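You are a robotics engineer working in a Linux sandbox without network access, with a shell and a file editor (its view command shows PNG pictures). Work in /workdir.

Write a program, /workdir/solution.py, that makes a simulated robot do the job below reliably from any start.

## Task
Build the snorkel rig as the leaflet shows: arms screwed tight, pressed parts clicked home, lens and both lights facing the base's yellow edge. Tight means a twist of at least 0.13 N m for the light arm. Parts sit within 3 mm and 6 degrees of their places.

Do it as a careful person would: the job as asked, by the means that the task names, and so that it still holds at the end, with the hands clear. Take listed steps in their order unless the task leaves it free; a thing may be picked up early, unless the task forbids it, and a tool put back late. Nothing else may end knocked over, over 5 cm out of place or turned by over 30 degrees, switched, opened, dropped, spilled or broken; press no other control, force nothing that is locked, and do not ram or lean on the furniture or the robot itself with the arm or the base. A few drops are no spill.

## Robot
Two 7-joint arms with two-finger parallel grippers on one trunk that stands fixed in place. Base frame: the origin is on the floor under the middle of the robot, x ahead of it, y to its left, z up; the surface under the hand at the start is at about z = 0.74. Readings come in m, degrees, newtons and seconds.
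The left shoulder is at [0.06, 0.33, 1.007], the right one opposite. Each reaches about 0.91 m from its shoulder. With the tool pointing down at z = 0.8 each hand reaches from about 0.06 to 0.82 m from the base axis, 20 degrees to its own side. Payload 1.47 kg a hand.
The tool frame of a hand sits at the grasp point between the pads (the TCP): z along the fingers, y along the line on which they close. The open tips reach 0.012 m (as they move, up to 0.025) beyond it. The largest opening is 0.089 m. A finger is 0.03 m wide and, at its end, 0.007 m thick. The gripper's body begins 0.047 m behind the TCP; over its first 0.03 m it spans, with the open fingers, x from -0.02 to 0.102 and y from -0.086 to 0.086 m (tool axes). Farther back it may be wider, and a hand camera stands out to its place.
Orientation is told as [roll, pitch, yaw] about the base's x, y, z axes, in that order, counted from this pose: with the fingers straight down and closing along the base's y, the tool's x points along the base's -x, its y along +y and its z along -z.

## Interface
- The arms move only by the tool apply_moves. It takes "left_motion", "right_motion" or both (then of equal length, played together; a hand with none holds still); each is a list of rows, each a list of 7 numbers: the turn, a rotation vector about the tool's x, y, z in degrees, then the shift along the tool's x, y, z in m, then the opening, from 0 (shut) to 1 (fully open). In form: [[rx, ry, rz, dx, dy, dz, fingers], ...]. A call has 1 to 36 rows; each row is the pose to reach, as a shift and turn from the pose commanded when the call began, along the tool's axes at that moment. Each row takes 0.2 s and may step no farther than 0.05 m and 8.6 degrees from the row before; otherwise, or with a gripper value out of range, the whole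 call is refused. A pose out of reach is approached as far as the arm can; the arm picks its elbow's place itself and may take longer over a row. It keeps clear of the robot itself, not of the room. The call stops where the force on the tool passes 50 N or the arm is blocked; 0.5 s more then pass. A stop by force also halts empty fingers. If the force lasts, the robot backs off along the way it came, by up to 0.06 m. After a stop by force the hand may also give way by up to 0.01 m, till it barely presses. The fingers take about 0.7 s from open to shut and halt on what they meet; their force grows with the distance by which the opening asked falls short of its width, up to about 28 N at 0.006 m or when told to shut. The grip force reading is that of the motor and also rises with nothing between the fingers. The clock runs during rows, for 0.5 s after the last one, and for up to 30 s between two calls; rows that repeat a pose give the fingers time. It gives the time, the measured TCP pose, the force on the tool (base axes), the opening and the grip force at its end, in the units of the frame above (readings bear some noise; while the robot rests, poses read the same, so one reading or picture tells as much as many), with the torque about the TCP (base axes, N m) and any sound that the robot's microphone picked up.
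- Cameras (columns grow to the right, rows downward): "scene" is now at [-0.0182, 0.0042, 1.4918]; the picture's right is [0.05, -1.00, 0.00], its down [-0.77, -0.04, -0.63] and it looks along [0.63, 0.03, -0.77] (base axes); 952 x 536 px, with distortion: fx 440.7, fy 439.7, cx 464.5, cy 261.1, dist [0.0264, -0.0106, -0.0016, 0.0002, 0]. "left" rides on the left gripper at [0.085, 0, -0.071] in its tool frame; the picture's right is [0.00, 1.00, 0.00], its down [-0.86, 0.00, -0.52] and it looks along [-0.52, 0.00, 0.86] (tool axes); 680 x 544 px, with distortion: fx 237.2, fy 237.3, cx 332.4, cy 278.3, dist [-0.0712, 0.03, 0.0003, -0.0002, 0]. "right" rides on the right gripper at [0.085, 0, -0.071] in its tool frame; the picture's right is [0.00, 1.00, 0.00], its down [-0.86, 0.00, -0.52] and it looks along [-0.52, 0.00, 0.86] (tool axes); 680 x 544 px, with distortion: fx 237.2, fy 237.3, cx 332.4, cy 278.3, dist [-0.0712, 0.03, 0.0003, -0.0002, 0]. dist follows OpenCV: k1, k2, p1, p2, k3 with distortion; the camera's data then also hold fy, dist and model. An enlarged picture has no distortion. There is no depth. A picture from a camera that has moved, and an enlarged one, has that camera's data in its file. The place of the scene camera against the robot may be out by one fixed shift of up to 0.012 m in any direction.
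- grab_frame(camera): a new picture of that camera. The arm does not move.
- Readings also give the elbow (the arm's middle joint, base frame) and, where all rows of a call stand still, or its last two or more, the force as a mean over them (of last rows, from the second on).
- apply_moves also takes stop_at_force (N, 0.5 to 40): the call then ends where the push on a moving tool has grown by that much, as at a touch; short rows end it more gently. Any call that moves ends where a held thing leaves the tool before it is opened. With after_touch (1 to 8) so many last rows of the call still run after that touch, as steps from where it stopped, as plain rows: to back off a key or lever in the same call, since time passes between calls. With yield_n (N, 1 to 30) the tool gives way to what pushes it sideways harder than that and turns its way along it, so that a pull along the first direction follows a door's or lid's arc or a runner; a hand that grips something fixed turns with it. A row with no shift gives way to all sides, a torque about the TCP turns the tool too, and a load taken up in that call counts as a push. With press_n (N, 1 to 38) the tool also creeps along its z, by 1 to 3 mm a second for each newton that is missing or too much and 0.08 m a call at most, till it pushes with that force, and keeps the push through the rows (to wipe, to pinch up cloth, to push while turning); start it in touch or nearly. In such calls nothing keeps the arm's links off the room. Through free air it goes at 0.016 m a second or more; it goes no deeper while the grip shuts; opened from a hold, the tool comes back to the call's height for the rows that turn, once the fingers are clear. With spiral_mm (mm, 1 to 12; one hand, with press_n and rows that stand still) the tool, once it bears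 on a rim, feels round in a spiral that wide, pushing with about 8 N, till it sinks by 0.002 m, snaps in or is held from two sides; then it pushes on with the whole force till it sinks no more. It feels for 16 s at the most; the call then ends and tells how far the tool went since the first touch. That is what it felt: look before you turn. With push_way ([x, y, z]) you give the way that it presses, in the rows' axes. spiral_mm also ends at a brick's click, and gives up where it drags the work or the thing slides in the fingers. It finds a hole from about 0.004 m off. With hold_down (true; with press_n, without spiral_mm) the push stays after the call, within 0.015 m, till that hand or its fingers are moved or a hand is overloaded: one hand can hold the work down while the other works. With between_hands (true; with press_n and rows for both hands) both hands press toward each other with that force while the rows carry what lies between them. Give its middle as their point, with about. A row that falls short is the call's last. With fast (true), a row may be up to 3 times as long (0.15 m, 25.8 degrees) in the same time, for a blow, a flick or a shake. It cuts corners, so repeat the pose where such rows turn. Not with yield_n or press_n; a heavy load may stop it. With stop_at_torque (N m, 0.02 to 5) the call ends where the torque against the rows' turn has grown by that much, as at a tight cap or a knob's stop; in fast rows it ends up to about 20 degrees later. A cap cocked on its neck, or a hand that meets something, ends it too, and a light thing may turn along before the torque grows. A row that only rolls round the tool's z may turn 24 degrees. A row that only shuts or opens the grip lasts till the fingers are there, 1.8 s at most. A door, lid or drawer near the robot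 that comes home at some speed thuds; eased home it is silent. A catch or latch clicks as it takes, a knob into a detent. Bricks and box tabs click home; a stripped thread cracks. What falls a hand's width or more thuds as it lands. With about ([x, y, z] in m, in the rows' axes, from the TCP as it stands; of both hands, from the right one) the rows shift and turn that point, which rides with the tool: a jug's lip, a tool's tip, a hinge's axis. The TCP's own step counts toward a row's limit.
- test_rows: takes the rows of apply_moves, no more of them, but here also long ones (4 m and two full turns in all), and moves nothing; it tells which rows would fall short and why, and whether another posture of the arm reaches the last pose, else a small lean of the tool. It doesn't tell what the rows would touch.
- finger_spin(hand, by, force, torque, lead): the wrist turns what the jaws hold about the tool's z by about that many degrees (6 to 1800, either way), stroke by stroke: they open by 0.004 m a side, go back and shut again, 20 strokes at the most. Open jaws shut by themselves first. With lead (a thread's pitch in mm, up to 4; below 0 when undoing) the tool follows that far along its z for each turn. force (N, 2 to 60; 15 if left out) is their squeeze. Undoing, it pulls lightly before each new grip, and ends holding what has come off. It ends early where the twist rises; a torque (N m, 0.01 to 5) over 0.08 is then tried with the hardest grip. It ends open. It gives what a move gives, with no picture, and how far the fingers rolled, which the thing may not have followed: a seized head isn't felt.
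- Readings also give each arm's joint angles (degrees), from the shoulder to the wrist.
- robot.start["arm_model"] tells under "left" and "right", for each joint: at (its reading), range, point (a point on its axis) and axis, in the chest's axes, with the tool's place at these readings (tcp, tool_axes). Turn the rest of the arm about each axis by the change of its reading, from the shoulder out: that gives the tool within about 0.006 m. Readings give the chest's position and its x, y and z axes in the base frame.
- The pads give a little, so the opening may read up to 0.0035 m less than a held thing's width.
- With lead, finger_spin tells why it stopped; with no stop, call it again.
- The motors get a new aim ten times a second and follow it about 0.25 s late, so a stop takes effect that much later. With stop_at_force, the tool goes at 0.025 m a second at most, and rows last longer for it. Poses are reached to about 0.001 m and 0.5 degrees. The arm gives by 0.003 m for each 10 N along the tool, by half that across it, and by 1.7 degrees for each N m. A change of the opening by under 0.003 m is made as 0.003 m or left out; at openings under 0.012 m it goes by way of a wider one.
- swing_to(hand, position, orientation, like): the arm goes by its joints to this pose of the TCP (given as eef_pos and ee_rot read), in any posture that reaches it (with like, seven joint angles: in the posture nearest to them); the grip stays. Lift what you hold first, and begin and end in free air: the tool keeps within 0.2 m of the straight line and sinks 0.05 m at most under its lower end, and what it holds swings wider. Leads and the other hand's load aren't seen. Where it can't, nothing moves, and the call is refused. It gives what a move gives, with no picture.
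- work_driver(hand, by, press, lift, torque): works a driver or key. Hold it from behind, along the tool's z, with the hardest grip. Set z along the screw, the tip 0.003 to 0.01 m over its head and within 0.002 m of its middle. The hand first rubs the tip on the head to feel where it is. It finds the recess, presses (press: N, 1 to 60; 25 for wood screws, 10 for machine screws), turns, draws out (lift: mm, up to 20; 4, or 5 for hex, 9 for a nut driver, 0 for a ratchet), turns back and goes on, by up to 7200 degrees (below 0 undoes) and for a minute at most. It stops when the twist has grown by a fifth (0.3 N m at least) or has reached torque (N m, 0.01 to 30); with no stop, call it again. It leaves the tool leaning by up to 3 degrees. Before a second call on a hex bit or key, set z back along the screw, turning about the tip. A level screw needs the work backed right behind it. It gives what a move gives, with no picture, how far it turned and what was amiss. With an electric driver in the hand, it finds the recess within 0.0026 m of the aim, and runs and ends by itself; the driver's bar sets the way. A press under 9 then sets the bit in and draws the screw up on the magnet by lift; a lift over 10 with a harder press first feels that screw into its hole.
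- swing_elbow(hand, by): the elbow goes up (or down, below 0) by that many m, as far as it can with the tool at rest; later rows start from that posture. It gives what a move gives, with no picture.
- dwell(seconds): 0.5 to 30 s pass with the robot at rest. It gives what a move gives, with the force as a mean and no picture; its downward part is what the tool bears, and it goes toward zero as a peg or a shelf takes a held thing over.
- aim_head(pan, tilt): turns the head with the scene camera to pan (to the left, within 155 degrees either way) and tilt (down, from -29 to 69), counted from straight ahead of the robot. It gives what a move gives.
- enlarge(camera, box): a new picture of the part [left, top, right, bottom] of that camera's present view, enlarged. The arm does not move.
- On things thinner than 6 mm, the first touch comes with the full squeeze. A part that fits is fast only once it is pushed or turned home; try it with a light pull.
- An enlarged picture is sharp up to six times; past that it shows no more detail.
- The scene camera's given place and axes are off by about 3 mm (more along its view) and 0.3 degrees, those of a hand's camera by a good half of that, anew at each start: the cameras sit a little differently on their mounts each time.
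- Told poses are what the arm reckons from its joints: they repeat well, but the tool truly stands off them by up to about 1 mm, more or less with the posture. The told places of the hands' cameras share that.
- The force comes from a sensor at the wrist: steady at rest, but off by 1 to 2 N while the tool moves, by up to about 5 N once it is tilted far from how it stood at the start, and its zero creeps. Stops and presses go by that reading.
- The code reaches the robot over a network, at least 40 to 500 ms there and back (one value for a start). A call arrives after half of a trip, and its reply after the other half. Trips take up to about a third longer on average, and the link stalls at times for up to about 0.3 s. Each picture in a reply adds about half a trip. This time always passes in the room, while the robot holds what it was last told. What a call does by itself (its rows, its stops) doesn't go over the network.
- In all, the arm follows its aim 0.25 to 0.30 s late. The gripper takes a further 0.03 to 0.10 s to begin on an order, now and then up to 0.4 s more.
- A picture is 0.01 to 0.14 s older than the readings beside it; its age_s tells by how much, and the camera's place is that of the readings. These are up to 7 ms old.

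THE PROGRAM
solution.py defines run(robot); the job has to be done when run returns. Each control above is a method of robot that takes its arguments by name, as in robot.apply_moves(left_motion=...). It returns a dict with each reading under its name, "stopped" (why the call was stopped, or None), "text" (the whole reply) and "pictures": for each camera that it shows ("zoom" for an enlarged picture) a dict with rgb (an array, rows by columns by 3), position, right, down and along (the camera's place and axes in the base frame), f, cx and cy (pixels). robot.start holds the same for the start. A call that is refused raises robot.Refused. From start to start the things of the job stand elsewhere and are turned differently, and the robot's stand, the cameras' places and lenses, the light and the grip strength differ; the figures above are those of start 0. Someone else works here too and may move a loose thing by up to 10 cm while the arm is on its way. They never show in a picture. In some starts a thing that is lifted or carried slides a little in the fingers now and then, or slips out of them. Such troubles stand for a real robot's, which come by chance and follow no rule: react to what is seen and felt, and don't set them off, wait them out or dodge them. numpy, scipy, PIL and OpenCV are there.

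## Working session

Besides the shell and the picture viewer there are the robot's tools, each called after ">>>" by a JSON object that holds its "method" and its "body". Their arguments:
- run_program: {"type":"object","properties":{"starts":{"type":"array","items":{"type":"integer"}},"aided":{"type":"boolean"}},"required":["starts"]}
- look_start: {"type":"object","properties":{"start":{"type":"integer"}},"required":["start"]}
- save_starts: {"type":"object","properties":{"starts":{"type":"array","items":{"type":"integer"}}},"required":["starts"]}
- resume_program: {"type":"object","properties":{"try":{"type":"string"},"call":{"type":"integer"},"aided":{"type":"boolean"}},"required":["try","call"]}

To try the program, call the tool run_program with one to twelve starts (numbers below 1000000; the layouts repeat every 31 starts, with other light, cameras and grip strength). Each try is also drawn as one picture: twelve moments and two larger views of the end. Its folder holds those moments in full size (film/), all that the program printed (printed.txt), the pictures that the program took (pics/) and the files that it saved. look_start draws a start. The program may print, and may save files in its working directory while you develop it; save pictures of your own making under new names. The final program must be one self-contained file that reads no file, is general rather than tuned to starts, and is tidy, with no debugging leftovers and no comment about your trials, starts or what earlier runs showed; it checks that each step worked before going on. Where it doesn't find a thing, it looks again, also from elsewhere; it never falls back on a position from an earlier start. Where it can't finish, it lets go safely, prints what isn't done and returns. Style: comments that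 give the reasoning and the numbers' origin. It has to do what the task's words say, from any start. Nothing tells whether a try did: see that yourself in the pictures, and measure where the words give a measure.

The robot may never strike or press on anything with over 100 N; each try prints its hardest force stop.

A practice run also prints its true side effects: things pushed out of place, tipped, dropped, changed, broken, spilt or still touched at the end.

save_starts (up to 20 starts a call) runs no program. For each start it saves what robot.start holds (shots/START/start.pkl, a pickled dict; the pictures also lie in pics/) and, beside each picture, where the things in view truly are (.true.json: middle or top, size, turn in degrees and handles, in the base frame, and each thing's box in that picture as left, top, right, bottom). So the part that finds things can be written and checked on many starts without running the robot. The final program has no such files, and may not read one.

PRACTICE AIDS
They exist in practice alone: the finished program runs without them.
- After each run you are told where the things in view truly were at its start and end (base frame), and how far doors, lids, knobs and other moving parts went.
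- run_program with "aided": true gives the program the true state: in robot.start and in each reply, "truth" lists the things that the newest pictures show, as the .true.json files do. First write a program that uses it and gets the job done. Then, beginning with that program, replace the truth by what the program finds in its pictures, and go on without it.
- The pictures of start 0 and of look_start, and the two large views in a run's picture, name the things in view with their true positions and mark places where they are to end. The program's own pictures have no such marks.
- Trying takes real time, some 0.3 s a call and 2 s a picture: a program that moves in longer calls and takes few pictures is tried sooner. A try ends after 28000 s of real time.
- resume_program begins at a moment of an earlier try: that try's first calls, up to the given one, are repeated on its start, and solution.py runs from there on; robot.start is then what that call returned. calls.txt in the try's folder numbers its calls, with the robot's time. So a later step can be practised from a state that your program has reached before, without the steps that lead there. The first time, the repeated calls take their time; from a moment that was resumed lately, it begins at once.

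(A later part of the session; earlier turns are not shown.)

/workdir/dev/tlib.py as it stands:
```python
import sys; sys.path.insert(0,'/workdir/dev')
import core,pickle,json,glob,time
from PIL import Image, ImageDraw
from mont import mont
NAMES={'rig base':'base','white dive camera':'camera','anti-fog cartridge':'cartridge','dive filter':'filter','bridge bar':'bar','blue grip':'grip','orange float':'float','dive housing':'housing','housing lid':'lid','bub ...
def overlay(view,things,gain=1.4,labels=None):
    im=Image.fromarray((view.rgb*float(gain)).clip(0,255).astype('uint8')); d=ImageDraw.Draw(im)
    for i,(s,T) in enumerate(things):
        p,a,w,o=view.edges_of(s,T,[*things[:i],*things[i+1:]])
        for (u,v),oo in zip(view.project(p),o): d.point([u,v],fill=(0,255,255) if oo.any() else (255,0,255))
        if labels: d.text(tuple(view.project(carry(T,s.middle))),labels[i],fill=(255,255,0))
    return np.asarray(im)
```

```bash
cd /workdir && ls runs | tail -8 && dev/nt 018_start3 018_start10 2>&1 | cut -c1-260 | head -120
```

```text
017_start5
017_start8
017_start9
018_start10
018_start11
018_start12
018_start3
018_start5
## 018_start3
20c14 SEEK far 28s #1
180c90 == lid [0 0 47.2]
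231c124 LOW second look [0.8 0.94 0.79] #26
231c124 == filter [-8 -26.6 14.4]
257c139 NOGO r [476 232 914]y177l[0 0] 3s q[-1 47 62 82 -42 76 92] at [523 71 920]y152l[0 0] the filter slipped out of the hand
257c139 TROUBLE the filter slipped out of the hand
257c139 == filter [-8 -26.6 14.4]
261c145 SEEK far 1s filter:0.94 [540.3 6.2 757.5]y128.3l88.2 err[-3.3 -1 0.6]t90/88 #30
330c182 TROUBLE no grasp takes the filter home
330c182 == filter [-8 -26.6 14.4]
351c193 TROUBLE no grasp takes the filter home
351c193 == filter [-8 -26.6 14.4]
372c202 TROUBLE no grasp takes the filter home
372c202 == filter [-8 -26.6 14.4]
393c211 TROUBLE no grasp takes the filter home
393c211 == filter [-8 -26.6 14.4]
420c222 TROUBLE no grasp takes the filter home
420c222 == filter [-8 -26.6 14.4]
447c233 NOGO r [449 77 825]y-37l[-24 -31] 5s q[-13 68 85 94 -68 84 -49] at [488 58 856]y-52l[0 0] 
447c233 TROUBLE no grasp takes the filter home
447c233 == filter [-8 -26.6 14.4]
475c243 TROUBLE no grasp takes the filter home
475c243 == filter [-8 -26.6 14.4]
518c257 TROUBLE no grasp takes the filter home
518c257 == filter [-8 -26.6 14.4]
564c272 TROUBLE no grasp takes the filter home
564c272 == filter [-8 -26.6 14.4]
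592c283 TROUBLE no grasp takes the filter home
592c283 == filter [-8 -26.6 14.4]
619c294 TROUBLE no grasp takes the filter home
626c295 END cpu143
## 018_start10
26c14 SEEK far 24s #1
70c24 SEEK far 22s #3
112c34 SEEK far 22s #5
154c44 SEEK far 21s #7
196c54 SEEK far 19s #9
234c64 SEEK far 21s #11
276c74 SEEK far 22s #13
317c84 SEEK far 21s #15
358c94 SEEK far 21s #17
399c104 SEEK far 21s #19
440c114 SEEK far 20s #21
480c124 SEEK far 20s #23
517c128 END cpu344
```

```bash
cd /workdir && cat src/50_work.py
```

```text
# ----------------------------------------------------------------------------------------------
# The work
# ----------------------------------------------------------------------------------------------

CATCH = 3 * MM  # a catch holds a part up by under 2 mm, a rim that it has missed by over 5 mm
ATTEMPTS = 12  # at one seat; a slip or a moved part costs one each


class Builder:
    def __init__(self, robot):
        self.robot, self.bench = robot, Bench()
        self.hands = [Hand(robot, name) for name in ("left", "right")]
        self.head = self.last_overview = None
        self.barred = []  # (hand, tool pose) pairs that have failed for the present seat
        self.subject = None  # the thing that was last chosen for that seat

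    # ---- Moving about

    def travel(self, hand, goal, purpose, opening=None):
        """Takes a hand through free air to a pose, once the other is home; tells whether it got there.

        If it doesn't, or couldn't go on to the pose that is the purpose of it, that one is barred.
        """
        cloud = self.bench.cloud()
        cramped = opening and opening > hand.opening + MM and clearance(hand, hand.aim, opening, cloud) < 3 * MM
        self.park(None if cramped else hand)
        if opening:
            hand.set_opening(opening)
        poses = find_way(hand, goal, cloud)
        if poses and hand.reaches([*poses, purpose]) and hand.follow(poses):
            return True
        self.barred.append((hand, purpose))
        return False

    def park(self, but=None):
        for hand in self.hands:
            if hand is not but and distance(hand.aim, hand.home) > 0.02:
                poses = find_way(hand, hand.home, self.bench.cloud())
                arrived = poses and hand.follow(poses)
                if not arrived and hand.aim[2, 3] < hand.home[2, 3]:
                    hand.grope((hand.home[2, 3] - hand.aim[2, 3]) * UP, 0.005)
                if not arrived or np.abs(hand.joints - HOME_JOINTS).max() > 45:
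                    hand.swing_home()

    def hover(self, points, earlier=(), hands=None):
        """Brings an empty hand's camera to where it looks down on these points; gives that hand, or None.

        It likes to be 55 degrees away from the earlier views, which may take a slanting one.
        """
        middle, cloud = points.mean(0), self.bench.cloud()
        tall = [body for body in self.bench.bodies() if body[0].gap(carry(inverse(body[1]), [middle])) > 0.01]
        options = []
        for hand, roll, height, nearer, ahead in itertools.product(
                hands or self.hands, range(-120, 121, 30), (0.1, 0.16, 0.24), (0, 0.06, 0.12), (-0.04, 0.04)[:1 + bool(earlier)]):
            axes = tool_axes(hand.bearing(middle) + 180 + roll)
            inward = unit((hand.shoulder - middle) * (1, 1, 0))
            T = pose(middle + height * UP + ahead * axes[:, 0] + nearer * inward, axes)
            if np.isfinite(hand.effort(T)):
                frame = hand.camera.frame(T)
                unseen = 1 - frame.shows(points[::max(1, len(points) // 40)], tall).mean()
                alike = max([np.cos(np.radians(55)), *(unit(frame.eye - middle) @ unit(each.view.eye - middle) for each in earlier)])
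                options.append((hand.effort(T) + 8 * (height + nearer) + 4 * unseen + 6 * alike, hand, T))
        roomy = (option for option in sorted(options, key=first) if clearance(*option[1:], WIDEST, cloud) > 0.02)
        for _, hand, T in itertools.islice(roomy, 0, 20, 4):
            if self.travel(hand, T, T, WIDEST):
                return hand
        return None

    # ---- Looking

    def overview(self, fine):
        """The table from the head, with both hands out of the way: in one picture, or finer in four."""
        self.park()
        self.head.whole.blockers = [hand.upper_arm() for hand in self.hands]
        zone = level_grid((0.2, 1.11), (-0.75, 0.76), 0.1).reshape(-1, 3)
        if self.bench.rim is not None:
            zone = np.vstack([np.c_[self.bench.rim, np.full(4, z)] for z in (TABLE_Z, TABLE_Z + 0.05)])
        view = self.head.panorama(zone) if fine else self.head.look(zone)
        self.last_overview = Finder(view, self.head.table_rgb, np.array([0.6, 0, TABLE_Z]))
        return self.last_overview

    def survey(self):
        """Checks with the head that each thing is still at its place, and seeks those that aren't."""
        bench = self.bench
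        sought = bench.review(self.overview(fine=False)) + bench.missing()
        if sought:
            finder, before = self.overview(fine=True), bench.base.pose
            if bench.base in sought:
                bench.seek(finder, [bench.base], FROM_AFAR)
                # With parts on it the base's two ends look alike, but a shove doesn't turn it right round.
                if angle_between(bench.base.pose, before) > 90:
                    bench.base.lay(bench.base.pose @ upright(0, 0, 0, 180))
            bench.seek(finder, [thing for thing in sought if thing is not bench.base], FROM_AFAR)
        self.note_strays()

    def note_strays(self):
        """While a part is missing, any odd patch in the last overview may be it, and is kept clear of."""
        bench = self.bench
        bench.strays = self.last_overview.strays(bench.bodies(), bench.rim) if bench.missing() else []

    def examine(self, hand, thing, radius=0.025):
        """Takes a loose thing's exact pose from the hand camera, about radius from where it was; gives its score."""
        view = hand.camera.look(carry(thing.pose, thing.kind.rough.hull), radius)
        return self.bench.pin_down(hand.camera.finder(view, thing.middle), thing, radius)

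    def give_up_on(self, thing, believed):
        self.bench.mistaken.append((thing.kind, carry(believed, thing.kind.shape.middle)))
        thing.lose(believed)

    def inspect(self, hand, thing, radius=0.025):
        believed = thing.pose
        if self.examine(hand, thing, radius) < FOUND:
            self.give_up_on(thing, believed)
            raise Trouble(f"the {thing.kind.name} isn't where it was")

    def study(self, thing):
        """Looks at a loose thing till views from two sides agree, since one alone can suit a wrong pose;
        tells whether it is there."""
        believed, score = thing.pose, FOUND
        for _ in range(3):
            if len(thing.views) < 2 and (hand := self.hover(carry(thing.pose, thing.kind.rough.hull), thing.views)):
                score = self.examine(hand, thing)
        if score < FOUND:
            self.give_up_on(thing, believed)
        self.note_strays()
        return score >= FOUND

    def hunt(self, thing, seat=None):
        """Seeks with the hands' cameras what the head can't make out: at its seat, at odd patches, where it
        was lost, where its colour shows, round the rig that may hide it, and then all over the table."""
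        bench, kind, finder, last = self.bench, thing.kind, self.last_overview, thing.last
        if seat and last is not None and np.hypot(*(last - seat.pose(bench))[:2, 3]) < 0.08:
            hand = self.hover(carry(seat.pose(bench), kind.rough.hull))
            if hand and self.verify(hand, thing, seat, felt=False):
                return self.note_strays()
        places = [points.mean(0) for points in bench.strays[:2] if len(points) > 20]
        places += [] if last is None else [carry(last, kind.shape.middle)]
        places += finder.seeds(kind, finder.rivals(kind, bench.bodies()), bench.rim)[:2]
        places += [] if thing is bench.base else list(carry(bench.base.pose, [(0, 0.1, 0), (0, -0.1, 0)]))
        grid = level_grid((0.34, 0.8), (-0.6, 0.61), 0.2).reshape(-1, 3)
        places += sorted(grid[bench.inland(grid) > 0.04], key=lambda place: np.linalg.norm(place - (places or grid)[0]))
        for place in places:
            patch = level_grid(*[(-0.1, 0.11)] * 2, 0.05, 0).reshape(-1, 3) + (*place[:2], TABLE_Z + 0.03)
            if hand := self.hover(patch):
                close = hand.camera.finder(hand.camera.look(patch, 0.05), patch.mean(0))
                bench.seek(close, [thing], FROM_NEAR)
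                if thing.loose is not None:
                    thing.views = [close]
                    if self.study(thing):
                        return
                    thing.last = last
        raise Trouble(f"the {kind.name} is nowhere to be seen")

    def measure_hold(self, hand, views=()):
        """Takes from the hand camera how the part sits in the jaws; tells whether it has slid much."""
        kind, tool, before, others = hand.held.kind, hand.aim, hand.hold, self.bench.bodies()
        views = [hand.camera.look(carry(tool @ before, kind.rough.hull), 0.015), *views]
        if kind.soft:
            fingers = [(finger_shape(round(hand.width / MM)), tool)]
            views = [view.narrowed(hand.opening / hand.width).place(view.pose, fingers) for view in views]
        finder = hand.camera.finder(views[0], carry(tool @ before, kind.shape.middle))
        pads, down = np.array([0, 0, tip_reach(hand.width) - 0.005]), unit(-tool[2, :3] * (1, 0, 1))
        # The pads fix the part along their closing line and against two of its turns, even when it slips.
        axes = tool[:3, :3] @ np.c_[np.cross(Y, down), Y, down]
        gripped = stiffness((0.4, 0.4, 0.7), (0.15, 0.3, 0.1), axes)
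        sliding = stiffness((0.4, 0.15, 0.7), (0.3, 0.3, 2), axes)
        swivelling = stiffness((0.7, 4, 1.5), (2, 0.4, 2), axes)

        def fitted(spread, swivel=0, slide=0):
            """One view hardly tells a part that is turned and farther off from one that isn't. So the score
            has to pay for each mm and degree of slip, and least for a plain slide under the part's weight."""
            T = tool @ nudged(before, np.r_[0, np.radians(swivel), 0, slide * MM * down], pads)
            T, _ = fit(views, [(kind.shape, T)], spread, 3 * MM, others)
            slip = offset_from(inverse(tool) @ T, before, pads)
            degrees, (aside, sunk) = np.degrees(abs(slip[1])), np.abs(slip[3:] @ np.c_[np.cross(Y, down), down]) / MM
            score = finder.score(kind, T, others)[0]
            return score - min(0.2, 0.015 * degrees + 0.025 * aside + 0.007 * sunk), score, inverse(tool) @ T, slip

        best = fitted(gripped)
        if best[0] < 0.85:
            best = max(best, *(fitted(sliding, 0, slide) for slide in (0, 3, 6, 10, 15, 22)), key=first)
        if best[0] < 0.75:
            starts = itertools.product((0, -10, 10, -22, 22, -40, 40), (0, 5, 10))
            best = max(best, *(fitted(swivelling, *start) for start in starts), key=first)
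        _, score, hold, slip = best
        if score < 0.3:
            raise Trouble(f"the {kind.name} can't be made out in the hand")
        hand.hold, slid = hold, np.linalg.norm(slip[3:]) > 3 * MM or np.linalg.norm(slip[:3]) > np.radians(3)
        if slid:
            hand.firmness = max(hand.firmness - slip[5], MM)
        return slid

    def locate_rig(self, views, others):
        """Takes the base's pose from all that is mounted on it, since a press may have shifted it."""
        bench = self.bench
        flat = upright(*bench.base.pose[:2, 3], TABLE_Z, yaw_of(bench.base.pose))
        rig = [(bench.base.kind.shape, flat), *bench.riders(bench.base, flat)]
        others = [*others, *(thing.body for thing in bench.placed(bench.base) if thing.seat is None)]
        spread, best = stiffness((0.1, 0.1, 1.5), (3, 3, 0.5)), (flat, 0.0)
        # Its 3 mm walls can hold a fit that is one edge out, above all along the base, where few edges tell.
        near = np.array([0 * X, X, -X, 2 * X, -2 * X, Y, -Y]) * 3 * MM
        for good, shifts in ((1, near), (0.55, level_grid(*[(-9 * MM, 10 * MM)] * 2, 6 * MM, 0).reshape(-1, 3))):
            if best[1] < good:
                found = best_fit(views, rig, shifts @ flat[:3, :3].T, spread, 4 * MM, others)
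                best = max(best, found, key=lambda result: result[1])
        if best[1] < 0.3:
            raise Trouble("the base isn't where it was")
        bench.base.lay(best[0])

    def set_up(self):
        """Clears the head's view, learns where everything is, and sets the three cameras right."""
        bench, base = self.bench, self.bench.base
        for hand in self.hands:
            if self.head is None:
                hand.camera.calibrate()
                hand.move(shifted(hand.aim, UP * max(0.0, 1.05 - hand.aim[2, 3])))
                hand.swing_home()
        self.robot.aim_head(pan=0, tilt=52)
        self.head = Camera(self.robot, "scene", self.robot.grab_frame(camera="scene")["pictures"]["scene"])
        finder = self.overview(fine=True)
        bench.find_table(finder)
        bench.seek(finder, [thing for thing in bench.things if thing.kind.name != "leaflet"], FROM_AFAR)
        self.note_strays()

        # The head's camera may be out by 12 mm. A hand's look at the base sets it right, and all that it saw.
        if base.pose is None:
            self.hunt(base)
        if not (hand := self.hover(carry(base.pose, base.kind.rough.hull))):
            raise Trouble("no hand gets over the base")
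        self.inspect(hand, base)
        view, told = finder.view, finder.view.pose
        shifts = level_grid(*[(-12 * MM, 13 * MM)] * 2, 6 * MM, 0).reshape(-1, 3)
        T, met = best_fit([view], [base.body], shifts, stiffness(0.2, 8), 5 * MM, bench.bodies(base))
        if met < 0.55:
            raise Trouble("the base has been moved")
        true = self.head.whole.place(base.pose @ inverse(T) @ told).pose
        for thing in bench.placed(base):
            pixel = view.place(told).project(thing.middle)
            thing.lay(shifted(thing.pose, view.place(true).on_level(pixel, thing.middle[2])[0] - thing.middle))

    # ---- Taking and leaving

    def choose(self, seat):
        """The nearest part that has a route to this seat, with that route; failing that, what is in its way."""
        bench = self.bench
        loose = sorted((thing for thing in bench.all(seat.kind.name) if thing.loose is not None),
                       key=lambda thing: distance(thing.pose, seat.pose(bench)))
        near = [other for other in bench.placed(bench.base, *bench.all(*FURNITURE)) for thing in loose[:1]
                if other.seat is None and 0 < np.linalg.norm(other.middle - thing.middle) < 0.12]
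        # Neighbours are moved only once the part itself has been studied, in case it was misjudged.
        others = near if loose and len(loose[0].views) > 1 else []
        for thing, goal in [*zip(loose, itertools.repeat(seat)), *zip(others, itertools.repeat(None))]:
            route = Route(bench, self.hands, thing, goal, barred=self.barred)
            if route.found:
                self.subject = thing
                return thing, route
        self.subject = loose[0] if loose else None
        self.barred = []
        raise Trouble(f"no grasp takes the {seat.kind.name} home")

    def take(self, thing, route):
        """Shuts the route's hand on a loose thing; tells whether it did, or has first to plan anew."""
< truncated lines 263-272 >
...), planned, route.width + JAW_ROOM):
            return False
        self.inspect(hand, thing)
        grasp = thing.pose @ route.grasp
        if distance(grasp, planned) > 0.008 or angle_between(grasp, planned) > 6:
            return False
        hand.move(backed(grasp, 0.04))
        hand.unloaded = hand.force
        try:
            if hand.grope(0.0375 * grasp[:3, 2], 0.004):
                self.barred.append((hand, grasp))
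                raise Trouble(f"the hand met something over the {kind.name}")
            self.inspect(hand, thing, 0.008)
            if distance(thing.pose @ route.grasp, grasp) > 0.005 or angle_between(thing.pose @ route.grasp, grasp) > 8:
                raise Trouble(f"the {kind.name} has moved")
            grasp = thing.pose @ route.grasp
            hand.play([*hand.steps([grasp]), grasp])
            if hand.load()[2] > 3:
                hand.bear(0)
            hand.set_opening(0)
            if abs(hand.opening - route.width) > min(0.005, route.width / 2):
                hand.set_opening(route.width + JAW_ROOM)
                thing.views = []
                raise Trouble(f"the jaws missed the {kind.name}")
        except Trouble:
            hand.move(backed(hand.aim, STANDOFF), metres=0.02)
            raise
        hand.held, hand.hold = thing, inverse(hand.aim) @ thing.pose
        hand.width, hand.firmness = route.width, route.firm
        thing.lay(None)
        return True

    def lift(self, hand, least):
        """Draws the held part straight up, by least or till it is clear of all else.

        No part weighs 2 N, so with 4 N something hangs on it: then it goes back and is let go.
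        """
        thing, start, cloud = hand.held, hand.aim, self.bench.cloud()
        for height in np.arange(least, least + 0.125, 0.01):
            if thing.kind.rough.gap(carry(inverse(shifted(start, height * UP) @ hand.hold), cloud)).min() > 3 * MM:
                break
        for _ in range(5):
            touched = hand.feel((start[2, 3] + height - hand.aim[2, 3]) * UP, 0.005, 4.5)
            if not touched and hand.load()[2] > -4:
                return
            if hand.load()[2] < -4:
                break
        hand.grope((start[2, 3] - hand.aim[2, 3]) * UP, 0.002)
        thing.lay(hand.aim @ hand.hold)
        self.barred.append((hand, start))
        self.let_go(hand)
        raise Trouble(f"the {thing.kind.name} is caught")

    def let_go(self, hand, room=RELEASE):
        hand.held = None
        hand.set_opening(hand.width + room)
        hand.move(backed(hand.aim, 0.05), metres=0.015)

    def put_down(self, hand, place):
        """Stands the held thing on the table, unless it has slid so much that this has to be planned anew."""
        thing, tool = hand.held, place @ inverse(hand.hold)
        if not self.travel(hand, shifted(tool, 0.025 * UP), tool):
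            return
        with contextlib.suppress(Trouble):  # what can't be made out is lowered by feel alone
            if self.measure_hold(hand):
                return
        hand.move(shifted(place @ inverse(hand.hold), 0.02 * UP), metres=0.015)
        if not hand.grope(-0.016 * UP, 0.004):
            hand.grope(-0.006 * UP, 0.001)
        thing.lay(place)
        self.let_go(hand, JAW_ROOM)
        self.inspect(hand, thing, 0.015)

    def clear_hands(self):
        """Puts down whatever is held: in a stable way if that can be done, else as it hangs."""
        for hand, attempt in itertools.product(self.hands, range(8)):
            if thing := hand.held:
                route, spots = Route(self.bench, self.hands, thing, None, hand, self.barred), self.bench.free_spots()
                if route.found:
                    self.put_down(hand, route.end)
                elif spots:
                    place = spots[attempt % len(spots)]
                    self.put_down(hand, thing.kind.lying((hand.aim @ hand.hold)[:3, :3], *place))
        if any(hand.held for hand in self.hands):
            raise Trouble("there is nowhere to put a part down")

    # ---- Mounting

    def lookout(self, hand, seat, tool):
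        """The pose near a seat from which the camera sees most of its mouth past the held part."""
        bench, load = self.bench, (hand.held.kind.rough, hand.hold)
        receiver, cloud = seat.receiver.thing if seat.receiver else bench.base, bench.cloud()
        over = shifted(tool, (seat.travel + 0.02) * UP)
        room = min(0.01, clearance(hand, over, hand.opening, cloud, load)) - MM

        def merit(T):
            if not np.isfinite(hand.effort(T)) or clearance(hand, T, hand.opening, cloud, load) < room:
                return -np.inf
            others = [(hand.held.kind.shape, T @ hand.hold), *bench.bodies(receiver)]
            points, _, weight, _ = hand.camera.frame(T).edges_of(*receiver.body, others, seat.zone(bench))
            nearest = np.linalg.norm(points[:, None] - seat.zone(bench)[0], axis=2).argmin(1)
            return np.bincount(nearest, weight, len(seat.mouths)).min()
        ahead = unit(tool[:3, 0] * (1, 1, 0))
        return max([over, *(shifted(over, turn(UP, a) @ ahead * 0.035) for a in range(90, 271, 45))], key=merit)

    def sight(self, hand, seat):
        """Measures the part in the hand and its seat with the same camera; tells whether the part has slid."""
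        bench, kind = self.bench, hand.held.kind
        mouths, span = seat.zone(bench)
        wide = hand.camera.look(carry(bench.base.pose, bench.base.kind.rough.hull), 0.01)
        close = [hand.camera.look(np.vstack([mouth - span * UP / 2, mouth]), 0.8 * span) for mouth in mouths]
        slid = self.measure_hold(hand, close)
        load = (kind.shape, hand.aim @ hand.hold)
        self.locate_rig([wide, *close], [load])
        receiver = seat.receiver.thing if seat.receiver else bench.base
        nominal = bench.base.pose @ seat.receiver.place if seat.receiver else bench.base.pose
        T, met = fit(close, [receiver.body], stiffness((0.15, 0.15, 0.5), (1, 1, 0.3)), 2 * MM,
                     [load, *bench.bodies(receiver)], nominal, seat.zone(bench))
        if met > 0.35 and seat.receiver:
            receiver.seat = inverse(bench.base.pose) @ T
        elif met > 0.35:
            receiver.lay(T)
        return slid

    def insert(self, hand, seat, level):
        """Lowers the part till the hand is at this level; tells whether it got as far as the catch or thread.

        A light touch stops it first. Then it pushes harder, as a chamfer or a snug fit may ask, and if that
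        doesn't help it feels round once, lightly, since 7 N sideways would drag the base.
        """
        enough, may_spiral = seat.travel - 2.5 * MM if seat.fixing == "screw" else CATCH, True
        for force in (4, *[9] * 7):
            before = hand.pose[2, 3] - level
            hand.feel(-(before + 2.5 * MM) * UP, force=force)
            if hand.pose[2, 3] - level < enough:
                return True
            if before - (hand.pose[2, 3] - level) > MM:
                hand.bear(0)
            elif may_spiral:
                may_spiral = False
                why = hand.play([hand.aim] * 3, press_n=5, spiral_mm=3, push_way=(-UP @ hand.aim[:3, :3]).tolist())
                if re.search("slid|drag", str(why)):
                    break
            else:
                break
        return False

    def press(self, hand):
        """Presses harder step by step till the catch clicks, as push fits take 6 to 30 N; tells whether it holds."""
        for push in (7, 13, 19, 25, 30, 34):
            if not hand.clicked:
                hand.bear(push)
        hand.bear(0)
        if hand.clicked:
            return True
        # No click was heard, so a pull has to tell; 4 N is too little to raise the base.
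        hand.bear(-4)
        hand.bear(-4)
        holds = hand.load()[2] < -3
        hand.bear(0)
        return holds

    def screw(self, hand, seat, level):
        """Runs an arm down its thread; tells whether it came tight, and at the bottom."""
        axis = seat.pose(self.bench)[:3, 3]
        # The wrist turns about the tool's own axis, so that is where the arm has to be.
        if np.hypot(*hand.hold[:2, 3]) > 1.5 * MM or lean_of(hand.hold @ pose(rotation=HANGING)) > 2:
            hand.set_opening(hand.width + RELEASE)
            hand.move(pose((*axis[:2], hand.aim[2, 3]), tool_axes(yaw_and_lean(hand.aim)[0])))
        fresh, tight, turned = hand.pose[2, 3] - level > CATCH, False, 0
        for _ in range(3):
            if not tight:
                tight, rolled = hand.spin(1440)
                turned += rolled
        # The thread takes three turns. Tight within the first, it has started askew.
        if fresh and tight and turned < 360:
            hand.spin(-540)
            return False
        return tight

    def drive(self, hand, seat, level):
        """Takes the held part down into its seat, makes it fast and lets go; False if it sticks, still held."""
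        thing, base, start, hand.clicked = hand.held, self.bench.base, hand.aim, False
        if not self.insert(hand, seat, level):
            return False
        # The part has found the seat, so that is where the rig is, whether it was misjudged or has been dragged.
        base.lay(shifted(base.pose, (hand.pose - start)[:3, 3] * (1, 1, 0)))
        if seat.fixing == "press" and not self.press(hand):
            return False
        felt = seat.fixing != "screw" or self.screw(hand, seat, level)
        thing.lose(shifted(seat.pose(self.bench), np.clip(hand.pose[2, 3] - level, 0, seat.travel) * UP))
        self.let_go(hand)
        self.verify(hand, thing, seat, felt)
        if seat.thing is None:
            raise Trouble(f"the {thing.kind.name} isn't home")
        return True

    def mount(self, hand, seat, end):
        """Puts the held part in its seat, unless it has slid so much that this has to be planned anew."""
        bench = self.bench
        spin = inverse(seat.pose(bench)) @ end
        for _ in range(3):
            tool = seat.pose(bench) @ spin @ inverse(hand.hold)
            if not self.travel(hand, self.lookout(hand, seat, tool), tool) or self.sight(hand, seat):
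                return
            tool = seat.pose(bench) @ spin @ inverse(hand.hold)
            hand.move(*(shifted(tool, (seat.travel + over) * UP) for over in (0.015, 0.003)), metres=0.015)
            hand.unloaded = hand.force
            if self.drive(hand, seat, tool[2, 3]):
                return
            self.lift(hand, tool[2, 3] + seat.travel + 0.015 - hand.aim[2, 3])
        self.barred.append((hand, tool))
        raise Trouble(f"the {seat.kind.name} doesn't go in")

    def verify(self, hand, thing, seat, felt):
        """Looks whether a part is in its seat, on its way in, or not there; tells whether it was seen.

        Unless it is plainly home it is also looked at from another side. If it was felt to go home,
        a poor sight of it will do; what has to be made fast counts only then.
        """
        bench, kind, finders = self.bench, thing.kind, []
        home, others = seat.pose(bench), bench.bodies(thing)
        hull = carry(home, kind.rough.hull)
        points = np.vstack([hull, hull + min(seat.travel, 0.03) * UP])

        def fitted(rise):
            T, _ = fit([finder.view for finder in finders], [(kind.shape, shifted(home, rise * UP))],
                       stiffness((1, 1, 3), (0.4, 0.4, 3)), 4 * MM, others)
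            return np.mean([finder.score(kind, T, others)[0] for finder in finders]) - 0.1 * (rise > 0), T

        while hand:
            finders.insert(0, hand.camera.finder(hand.camera.look(points, 0.012), hull.mean(0)))
            score, T = fitted(0)
            if score < 0.75:
                score, T = max(map(fitted, np.arange(0, seat.travel + 0.005, 0.005)), key=first)
            plain = score > FOUND and (T - home)[2, 3] < 4 * MM
            hand = None if plain or len(finders) > 1 else self.hover(points, finders)
        if score < (0.25 if felt else FOUND):
            return False
        rise = (T - home)[2, 3] if felt else seat.rise(bench, T)
        if felt if seat.fixing else rise < 4 * MM:
            thing.seat, seat.thing = inverse(bench.base.pose) @ home, thing
        else:
            thing.lay(T, finders)
        return True

    def fill(self, seat):
        """Brings a part to this seat, by way of the table where it has to; each turn of the loop plans anew."""
        bench, goal = self.bench, seat
        self.clear_hands()
        self.survey()
        # After a failed attempt, how the part lies is not taken on trust.
        if self.subject and self.subject.loose is not None:
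            self.subject.views = []
            self.study(self.subject)
        for thing in bench.missing():
            if thing.kind is seat.kind and seat.thing is None:
                self.hunt(thing, seat)
        for _ in range(30):
            if seat.thing:
                return
            if hand := next((hand for hand in self.hands if hand.held), None):
                route = Route(bench, self.hands, hand.held, goal, hand, self.barred)
                if not route.found:
                    break
                if route.final:
                    self.mount(hand, seat, route.end)
                else:
                    self.put_down(hand, route.end)
                continue
            thing, route = self.choose(seat)
            hand, goal = route.hand, route.seat
            if self.take(thing, route):
                # A part that is already part of the way in is driven on from there.
                rise = seat.rise(bench, hand.aim @ hand.hold) if goal else np.inf
                if rise > seat.mouths[0, 2] - 2 * MM or not self.drive(hand, seat, hand.aim[2, 3] - rise):
                    self.lift(hand, LIFT)
        if seat.thing is None:
            raise Trouble(f"no way takes the {seat.kind.name} home")

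    def persist(self, step, *arguments):
        """Takes a step up again after each trouble; gives the last one if it never got through."""
        self.barred, self.bench.mistaken, self.subject, trouble = [], [], None, None
        for _ in range(ATTEMPTS):
            try:
                return step(*arguments)
            except Exception as error:  # a refused call or a fit that breaks down is met like any Trouble
                trouble = error
        return trouble

    def build(self):
        seats = leaflet_seats()
        trouble = self.persist(self.set_up)
        for seat in seats:
            trouble = trouble or self.persist(self.fill, seat)
        self.persist(self.clear_hands)
        self.persist(self.park)
        if trouble:
            print(f"Stopped: {trouble}. Not mounted:", ", ".join(seat.kind.name for seat in seats if not seat.thing))
        else:
            print("The snorkel rig is built.")


def run(robot):
    Builder(robot).build()
```

```bash
cd /workdir && W=330 dev/lg 018_start10 | head -30; cat dev/t_cal2.py | head -40; ls runs/018_start10/cases | head
```

```text
0c2 mount left d[0.7 1.9 1.1]r[0 -0.1 0 ] 0.8
12c4 swing l [59 -30 -22 122 -11 86 -140] [-141 52 136 119 -34 102 40] 6s 
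12c6 mount right d[1.1 0 -1.8]r[0 0 0] 0.76
24c8 swing r [84 -25 -49 115 -19 82 -140] [-142 52 136 119 -34 101 40] 6s 
26c14 SEEK far 24s #1
61c16 go l [457 8 865]y141l[0 0] 36s 
61c17 inspect base l [464.1 -16.6 739.8]y57.6l0.1 d[-19.5 -2.1 -0.2]r[-0.1 0 0.1] 0.85 n1 err[-1.2 -2.1 -0.2]y-0t0/0 #2
61c17 set up the base has been moved base[-1.2 -2.1 -0.2 float[22.5 -6.5 0 float[17.1 -2.9 0 float[22.2 0.3 0 float[25.4 0.8 0 grip[21.1 2.2 0.3 grip[22.4 1.1 0.3 lid[19.8 -3 -0.1 cartridge[17.9 -4.7 0 level[24.8 -6.6 0.3 light[17.7 1.5 0.5 filter[22.1 -5 0 arm[21.7 1.8 0.1 bar[32.3 -3 -6.2 camera[19.1 -7.6 0.3 housing[19.8 -3.1
70c24 SEEK far 22s #3
102c26 go l [458 6 865]y141l[0 0] 32s 
102c27 inspect base l [463.5 -16.7 739.8]y57.5l0.1 d[-21.3 -0.2 -0.2]r[0 0.2 -0.3] 0.85 n1 err[-1.6 -2.2 -0.2]y-0t0/0 #4
102c27 set up the base has been moved base[-1.6 -2.2 -0.2 float[22.6 -6.6 0 float[17.1 -2.9 0.1 float[22.2 0.4 0 float[25.4 0.8 0 grip[21.1 2.2 0.4 grip[22.4 1.1 0.3 lid[19.8 -3 -0.1 cartridge[17.9 -4.7 0.1 level[24.8 -6.6 0.3 light[13.5 -1 7.5 filter[22.2 -5 0 arm[21.5 1.7 0.1 bar[28.8 -3.7 -2.6 camera[19.2 -7.6 0.3 housing[20.
112c34 SEEK far 22s #5
144c36 go l [459 7 865]y141l[0 0] 32s 
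144c37 inspect base l [463.5 -16.6 740.1]y57.7l0.1 d[-21.7 -0.8 0 ]r[-0.1 0.3 -0.1] 0.86 n1 err[-1.6 -2.1 0.1]y-0t0/0 #6
144c37 set up the base has been moved base[-1.6 -2.1 0.1 float[22.6 -6.7 0 float[17.1 -3 0.1 float[22.2 0.3 0 float[25.4 0.7 0 grip[21.1 2.1 0.4 grip[22.4 1 0.3 lid[19.8 -3.1 -0.1 cartridge[17.9 -4.8 0 level[24.8 -6.7 0.3 light[13.6 -1.2 7.6 filter[22.2 -5.1 0 arm[21.5 1.6 0.1 bar[27.2 -3.3 -1 camera[19.2 -7.7 0.3 housing[20.4 -
154c44 SEEK far 21s #7
186c46 go l [458 6 865]y141l[0 0] 32s 
186c47 inspect base l [463.4 -16.3 739.9]y57.5l0.1 d[-21.4 0.3 -0.2]r[0 0.2 -0.2] 0.84 n1 err[-1.7 -1.8 -0.1]y-0t0/0 #8
186c47 set up the base has been moved base[-1.7 -1.8 -0.1 float[22.6 -6.7 0 float[17.1 -3 0.1 float[22.2 0.3 0 float[25.4 0.7 0 grip[21.1 2.1 0.4 grip[22.4 1 0.3 lid[19.8 -3.1 -0.1 cartridge[17.9 -4.8 0 level[24.8 -6.7 0.3 light[18 1.4 0.2 filter[22.1 -5.1 0 arm[21.5 1.6 0.1 bar[27.8 -3.1 -1.6 camera[19.2 -7.7 0.3 housing[20.3 -
196c54 SEEK far 19s #9
225c56 go l [459 7 865]y141l[0 0] 29s 
225c57 inspect base l [463.3 -17.5 740.2]y57.6l0.1 d[-22 -1.6 0.2]r[-0.1 0.2 -0.2] 0.86 n1 err[-1.8 -3 0.2]y-0t0/0 #10
225c57 set up the base has been moved base[-1.8 -3 0.2 float[22.6 -6.7 0 float[17.1 -3 0.1 float[22.2 0.3 0 float[25.4 0.8 0 grip[21.1 2.1 0.4 grip[22.4 1 0.3 lid[19.8 -3.1 -0.1 cartridge[17.9 -4.8 0 level[24.8 -6.7 0.3 light[13.5 -1.1 7.6 filter[22.2 -5.1 0 arm[21.5 1.6 0.1 bar[17.4 -2.9 4.3 camera[19.2 -7.7 0.3 housing[20.4 -3
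234c64 SEEK far 21s #11
266c66 go l [459 7 865]y141l[0 0] 32s 
266c67 inspect base l [463.9 -16.8 739.9]y57.4l0.1 d[-21.5 -1 -0.1]r[0 0.2 -0.5] 0.84 n1 err[-1.3 -2.4 -0.1]y-1t0/0 #12
266c67 set up the base has been moved base[-1.3 -2.4 -0.1 float[22.6 -6.7 0 float[17.1 -3 0.1 float[22.2 0.3 0 float[25.4 0.8 0 grip[21 2.1 0.4 grip[22.4 1 0.4 lid[19.8 -3.1 -0.1 cartridge[17.9 -4.8 0.1 level[24.8 -6.7 0.3 light[13.6 -1.2 7.5 filter[22.1 -5.1 0 arm[21.5 1.6 0.1 bar[28.7 -3.8 -2.4 camera[19.2 -7.7 0.3 housing[20.
276c74 SEEK far 22s #13
308c76 go l [458 6 865]y141l[0 0] 32s 
exec(open('/workdir/dev/tlib.py').read()); exec(core.source('30'))
np.set_printoptions(suppress=True,linewidth=200,precision=1)
NOM=pose(HAND_EYE, turn(Y, -31.15) @ np.array([Y, -X, Z]).T)
def pic(run,i):
    f=glob.glob(f'runs/{run}/pics/{i:03d}_zoom.png')[0]; d=json.load(open(f[:-3]+'json')); d['rgb']=np.array(Image.open(f).convert('RGB')); return d
def pairs(run):
    n=sorted(int(f.split('/')[-1][:3]) for f in glob.glob(f'runs/{run}/pics/0[01]*_zoom.png'))[:4]
    return [[View(pic(run,i),NOM) for i in n[k:k+2]] for k in (0,2)]
fingers=finger_shape(89)
RUNS=sorted(glob.glob('runs/016_*')+glob.glob('runs/017_*')+glob.glob('runs/018_*')+['runs/013_start5','runs/013_start6','runs/013_start4'])
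if __name__=='__main__':
  for r in RUNS:
    r=r[5:]
    for h,vs in zip('lr',pairs(r)):
        out=[]
        for sh in [np.zeros(3),*np.vstack([np.eye(3),-np.eye(3)])*2.5*MM]:
            T,met=fit(vs,[(fingers,pose(sh))],stiffness(.17,(1.1,1.1,1.8),NOM[:3,:3]),4*MM if not sh.any() else 2*MM,prior=np.eye(4))
            out.append((met,(inverse(T)@NOM-NOM)[:3,3]*1e3))
        print(r,h,f'{out[0][0]:.2f}',out[0][1],'best',f'{max(out,key=first)[0]:.2f}',max(out,key=first)[1],np.round([o[0] for o in out],2)*100)
001_survey.pkl
002_in_base.pkl
003_survey.pkl
004_in_base.pkl
005_survey.pkl
006_in_base.pkl
007_survey.pkl
008_in_base.pkl
009_survey.pkl
010_in_base.pkl
```

```bash
cd /workdir && cat src/20_fit.py
```

```text
# ----------------------------------------------------------------------------------------------
# Pictures, and fitting a shape's edges to them
# ----------------------------------------------------------------------------------------------

def sample(image, uv):
    """Bilinear values of an image at an (..., 2) array of pixel places."""
    flat = np.asarray(uv, np.float32).reshape(-1, 2)
    n = len(flat)
    padded = np.zeros((max(1, -(-n // 1024)) * 1024, 2), np.float32)
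    padded[:n] = flat
    values = cv2.remap(image, padded.reshape(-1, 1024, 2), None, cv2.INTER_LINEAR, borderMode=cv2.BORDER_REPLICATE)
    return values.reshape(len(padded), *image.shape[2:])[:n].reshape(*np.shape(uv)[:-1], *image.shape[2:])


class View:
    """One picture with its camera, at its told pose unless a better one is known."""

    def __init__(self, picture, where=None, blockers=()):
        self.rgb = np.ascontiguousarray(picture["rgb"])
        self.size = np.array(self.rgb.shape[1::-1])
        axes = np.array([picture["right"], picture["down"], picture["along"]], float).T
        told = pose(picture["position"], Rotation.from_matrix(axes).as_matrix())
        self.focal = np.array([picture["f"], picture.get("fy", picture["f"])], float)
        self.centre = np.array([picture["cx"], picture["cy"]], float)
        self.dist = np.array(picture["dist"], float) if picture.get("dist") is not None else None
        self.place(told if where is None else where, blockers)
        self.smooth = cv2.GaussianBlur(self.rgb.astype(np.float32), (0, 0), 0.8)

    def place(self, where, blockers=()):
        """Sets the camera's pose, and the (shape, pose) pairs that stand in its way."""
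        self.pose, self.eye, self.blockers = where, where[:3, 3], list(blockers)
        return self

    def narrowed(self, share):
        """This view for a thing that is squeezed to a share of its width from left and right."""
        view = copy.copy(self)
        view.focal = self.focal * (share, 1)
        return view

    def depth(self, points):
        return (points - self.eye) @ self.pose[:3, 2]

    def project(self, points):
        local = (points - self.eye) @ self.pose[:3, :3]
        xy = local[..., :2] / np.maximum(local[..., 2:], 1e-3)
        if self.dist is not None:
            k1, k2, p1, p2, k3 = self.dist
            x, y = xy[..., 0], xy[..., 1]
            r2 = x * x + y * y
            k = 1 + r2 * (k1 + np.minimum(r2, 4) * (k2 + r2 * k3))
            xy = np.stack([x * k + 2 * p1 * x * y + p2 * (r2 + 2 * x * x),
                           y * k + p1 * (r2 + 2 * y * y) + 2 * p2 * x * y], -1)
        return xy * self.focal + self.centre

    def on_level(self, uv, z):
        """Where the rays through these pixels meet the level plane at height z."""
        xy = (np.asarray(uv, float).reshape(-1, 2) - self.centre) / self.focal
        if self.dist is not None:
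            xy = cv2.undistortPoints(xy[:, None], np.eye(3), self.dist)[:, 0]
        ray = np.c_[xy, np.ones(len(xy))] @ self.pose[:3, :3].T
        return self.eye + ray * ((z - self.eye[2]) / np.minimum(ray[:, 2:], -1e-3))

    def inside(self, uv, margin=2):
        return ((uv > margin) & (uv < self.size - 1 - margin)).all(-1)

    def shows(self, points, others=()):
        """Which points are in the frame and behind neither the hand nor the other things."""
        shown = self.inside(self.project(points)) & (self.depth(points) > 0.02)
        shown[shown] = ~hidden_by([*self.blockers, *others], points[shown], self.eye)
        return shown

    def metres_per_pixel(self, point):
        return self.depth(point) / self.focal[1]

    def edges_of(self, shape, T, others=(), zone=None):
        """The shape's edge samples in sight: points, tangents, weights and outward ways (base frame).

        With a zone, (centres, radius), only those that lie in it.
        """
        points, along, weight, out = shape.seen_edges(carry(inverse(T), self.eye))
        points, along, out = carry(T, points), along @ T[:3, :3].T, out @ T[:3, :3].T
        # An edge seen end-on is too short in the picture to be measured.
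        weight = weight * (1 - (along * unit(self.eye - points)).sum(1) ** 2)
        keep = weight > 0.03
        if zone:
            keep &= np.linalg.norm(points[:, None] - zone[0], axis=2).min(1) < zone[1]
        keep[keep] = self.shows(points[keep], others)
        return points[keep], along[keep], weight[keep], out[keep]

    def measure(self, points, along, reach):
        """Looks across each edge sample, reach metres to either side, for the edge in the picture.

        Gives the way across (base frame), how far along it the edge lies, and how clear it is (0..1).
        """
        across = unit(np.cross(along, points - self.eye))
        uv = self.project(points)
        tangent = unit(self.project(points + along * 1e-4) - uv)
        normal = np.c_[-tangent[:, 1], tangent[:, 0]]
        gain = ((self.project(points + across * 1e-4) - uv) * normal).sum(1) / 1e-4
        across, gain = across * np.sign(gain)[:, None], np.abs(gain)
        span = max(reach * np.median(gain), 2.0)
        stride = max(1.0, span / 14)
        steps = np.arange(-int(span / stride) - 2, int(span / stride) + 3) * stride
        line = uv[:, None] + steps[None, :, None] * normal[:, None]
        profile = sum(sample(self.smooth, line + k * tangent[:, None]) for k in (-3, -1.5, 0, 1.5, 3)) / 5
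        change = (profile[:, 2:] - profile[:, :-2]) * self.inside(line[:, 1:-1], 1)[..., None]
        slope = np.linalg.norm(change, axis=2)
        left, mid, right = slope[:, :-2], slope[:, 1:-1], slope[:, 2:]
        # Contrast is a ratio, so that edges count alike in light and shade; the 20 keeps the grain in black
        # places from passing for edges. 0.05 is above the grain and the soft rim of a shadow.
        contrast = np.linalg.norm(change[:, 1:-1] / (profile[:, 2:-2] + 20), axis=2)
        clear = np.where((mid >= left) & (mid > right) & (contrast > 0.05), contrast / (contrast + 0.15), 0)
        best = (clear * np.exp(-(steps[2:-2] / span) ** 2)).argmax(1)
        left, mid, right, clear = (a[np.arange(len(best)), best] for a in (left, mid, right, clear))
        offset = steps[2:-2][best] + stride * 0.5 * (left - right) / np.minimum(left - 2 * mid + right, -1e-6)
        return across, np.where(clear > 0, offset / gain, 0), clear


def nudged(T, delta, about):
    """T turned by delta[:3] (a rotation vector) about a point and shifted by delta[3:]."""
    R = Rotation.from_rotvec(delta[:3]).as_matrix()
    return pose(about + R @ (T[:3, 3] - about) + delta[3:], R @ T[:3, :3])


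def offset_from(T, prior, about):
    """The delta with which nudged takes prior to T."""
    step = T @ inverse(prior)
    return np.r_[Rotation.from_matrix(step[:3, :3]).as_rotvec(), carry(step, about) - about]


def stiffness(degrees, millimetres, axes=np.eye(3)):
    """What is known beforehand about a pose: its spreads about and along three axes, as a weight matrix."""
    spread = np.r_[np.radians(np.broadcast_to(degrees, 3)), np.broadcast_to(millimetres, 3) * MM]
    frame = np.kron(np.eye(2), axes)
    return frame @ np.diag(spread ** -2.0) @ frame.T


def edge_rows(view, things, reach, about, others, zone):
    """Least-squares rows for a common small move of some (shape, pose) pairs, from one view."""
    found = [view.edges_of(*thing, [*others, *things[:i], *things[i + 1:]], zone) for i, thing in enumerate(things)]
    points, along, weight, _ = (np.concatenate(column) for column in zip(*found))
    if len(points) < 6:
        return np.zeros((0, 6)), np.zeros(0), np.zeros(0), np.zeros(0)
    across, miss, clear = view.measure(points, along, reach)
    noise = max(0.1 * MM, 0.4 * view.metres_per_pixel(points.mean(0)))
    # Errors along one edge go together, so a view counts as some 40 readings however many samples it has.
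    worth = weight * min(1.0, 40 / weight.sum()) / noise ** 2
    return np.c_[np.cross(points - about, across), across], miss, worth, clear


def robust_step(J, miss, worth, reach, known, drift):
    """Least squares with a prior, in which edges that miss by much of the reach soon stop counting."""
    delta = np.zeros(J.shape[1])
    for _ in range(4):
        w = worth / (1 + ((miss - J @ delta) / (0.35 * reach)) ** 2) ** 2
        delta = np.linalg.solve(J.T @ (J * w[:, None]) + known, J.T @ (w * miss) - known @ drift)
    return delta


def fit(views, things, known, reach=3 * MM, others=(), prior=None, zone=None):
    """Moves the (shape, pose) pairs as one body till their edges lie on those in the views.

    Gives the first one's pose and the share of the edges in sight that were met.
    """
    shape, T = things[0]
    prior = T if prior is None else prior
    riders = [(s, inverse(T) @ P) for s, P in things]
    about = zone[0].mean(0) if zone else carry(prior, shape.middle)
    finest = max(0.5 * MM, 1.5 * min(view.metres_per_pixel(about) for view in views))
    met = 0.0
    for reach in [*np.geomspace(max(reach, finest), finest, 5), finest]:
        rows = [edge_rows(view, [(s, T @ P) for s, P in riders], reach, about, others, zone) for view in views]
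        J, miss, worth, clear = (np.concatenate(column) for column in zip(*rows))
        if len(miss) == 0:
            return T, 0.0
        delta = robust_step(J, miss, worth * clear, reach, known, offset_from(T, prior, about))
        T = nudged(T, delta, about)
        met = np.average((clear > 0) * np.exp(-((miss - J @ delta) / (0.7 * finest)) ** 2), weights=worth)
    return T, met


def best_fit(views, things, shifts, known, reach, others=()):
    """The fit that meets most edges, of those that begin with the things shifted by each of these."""
    return max((fit(views, [(shape, shifted(T, by)) for shape, T in things], known, reach, others) for by in shifts),
               key=lambda result: result[1])
```

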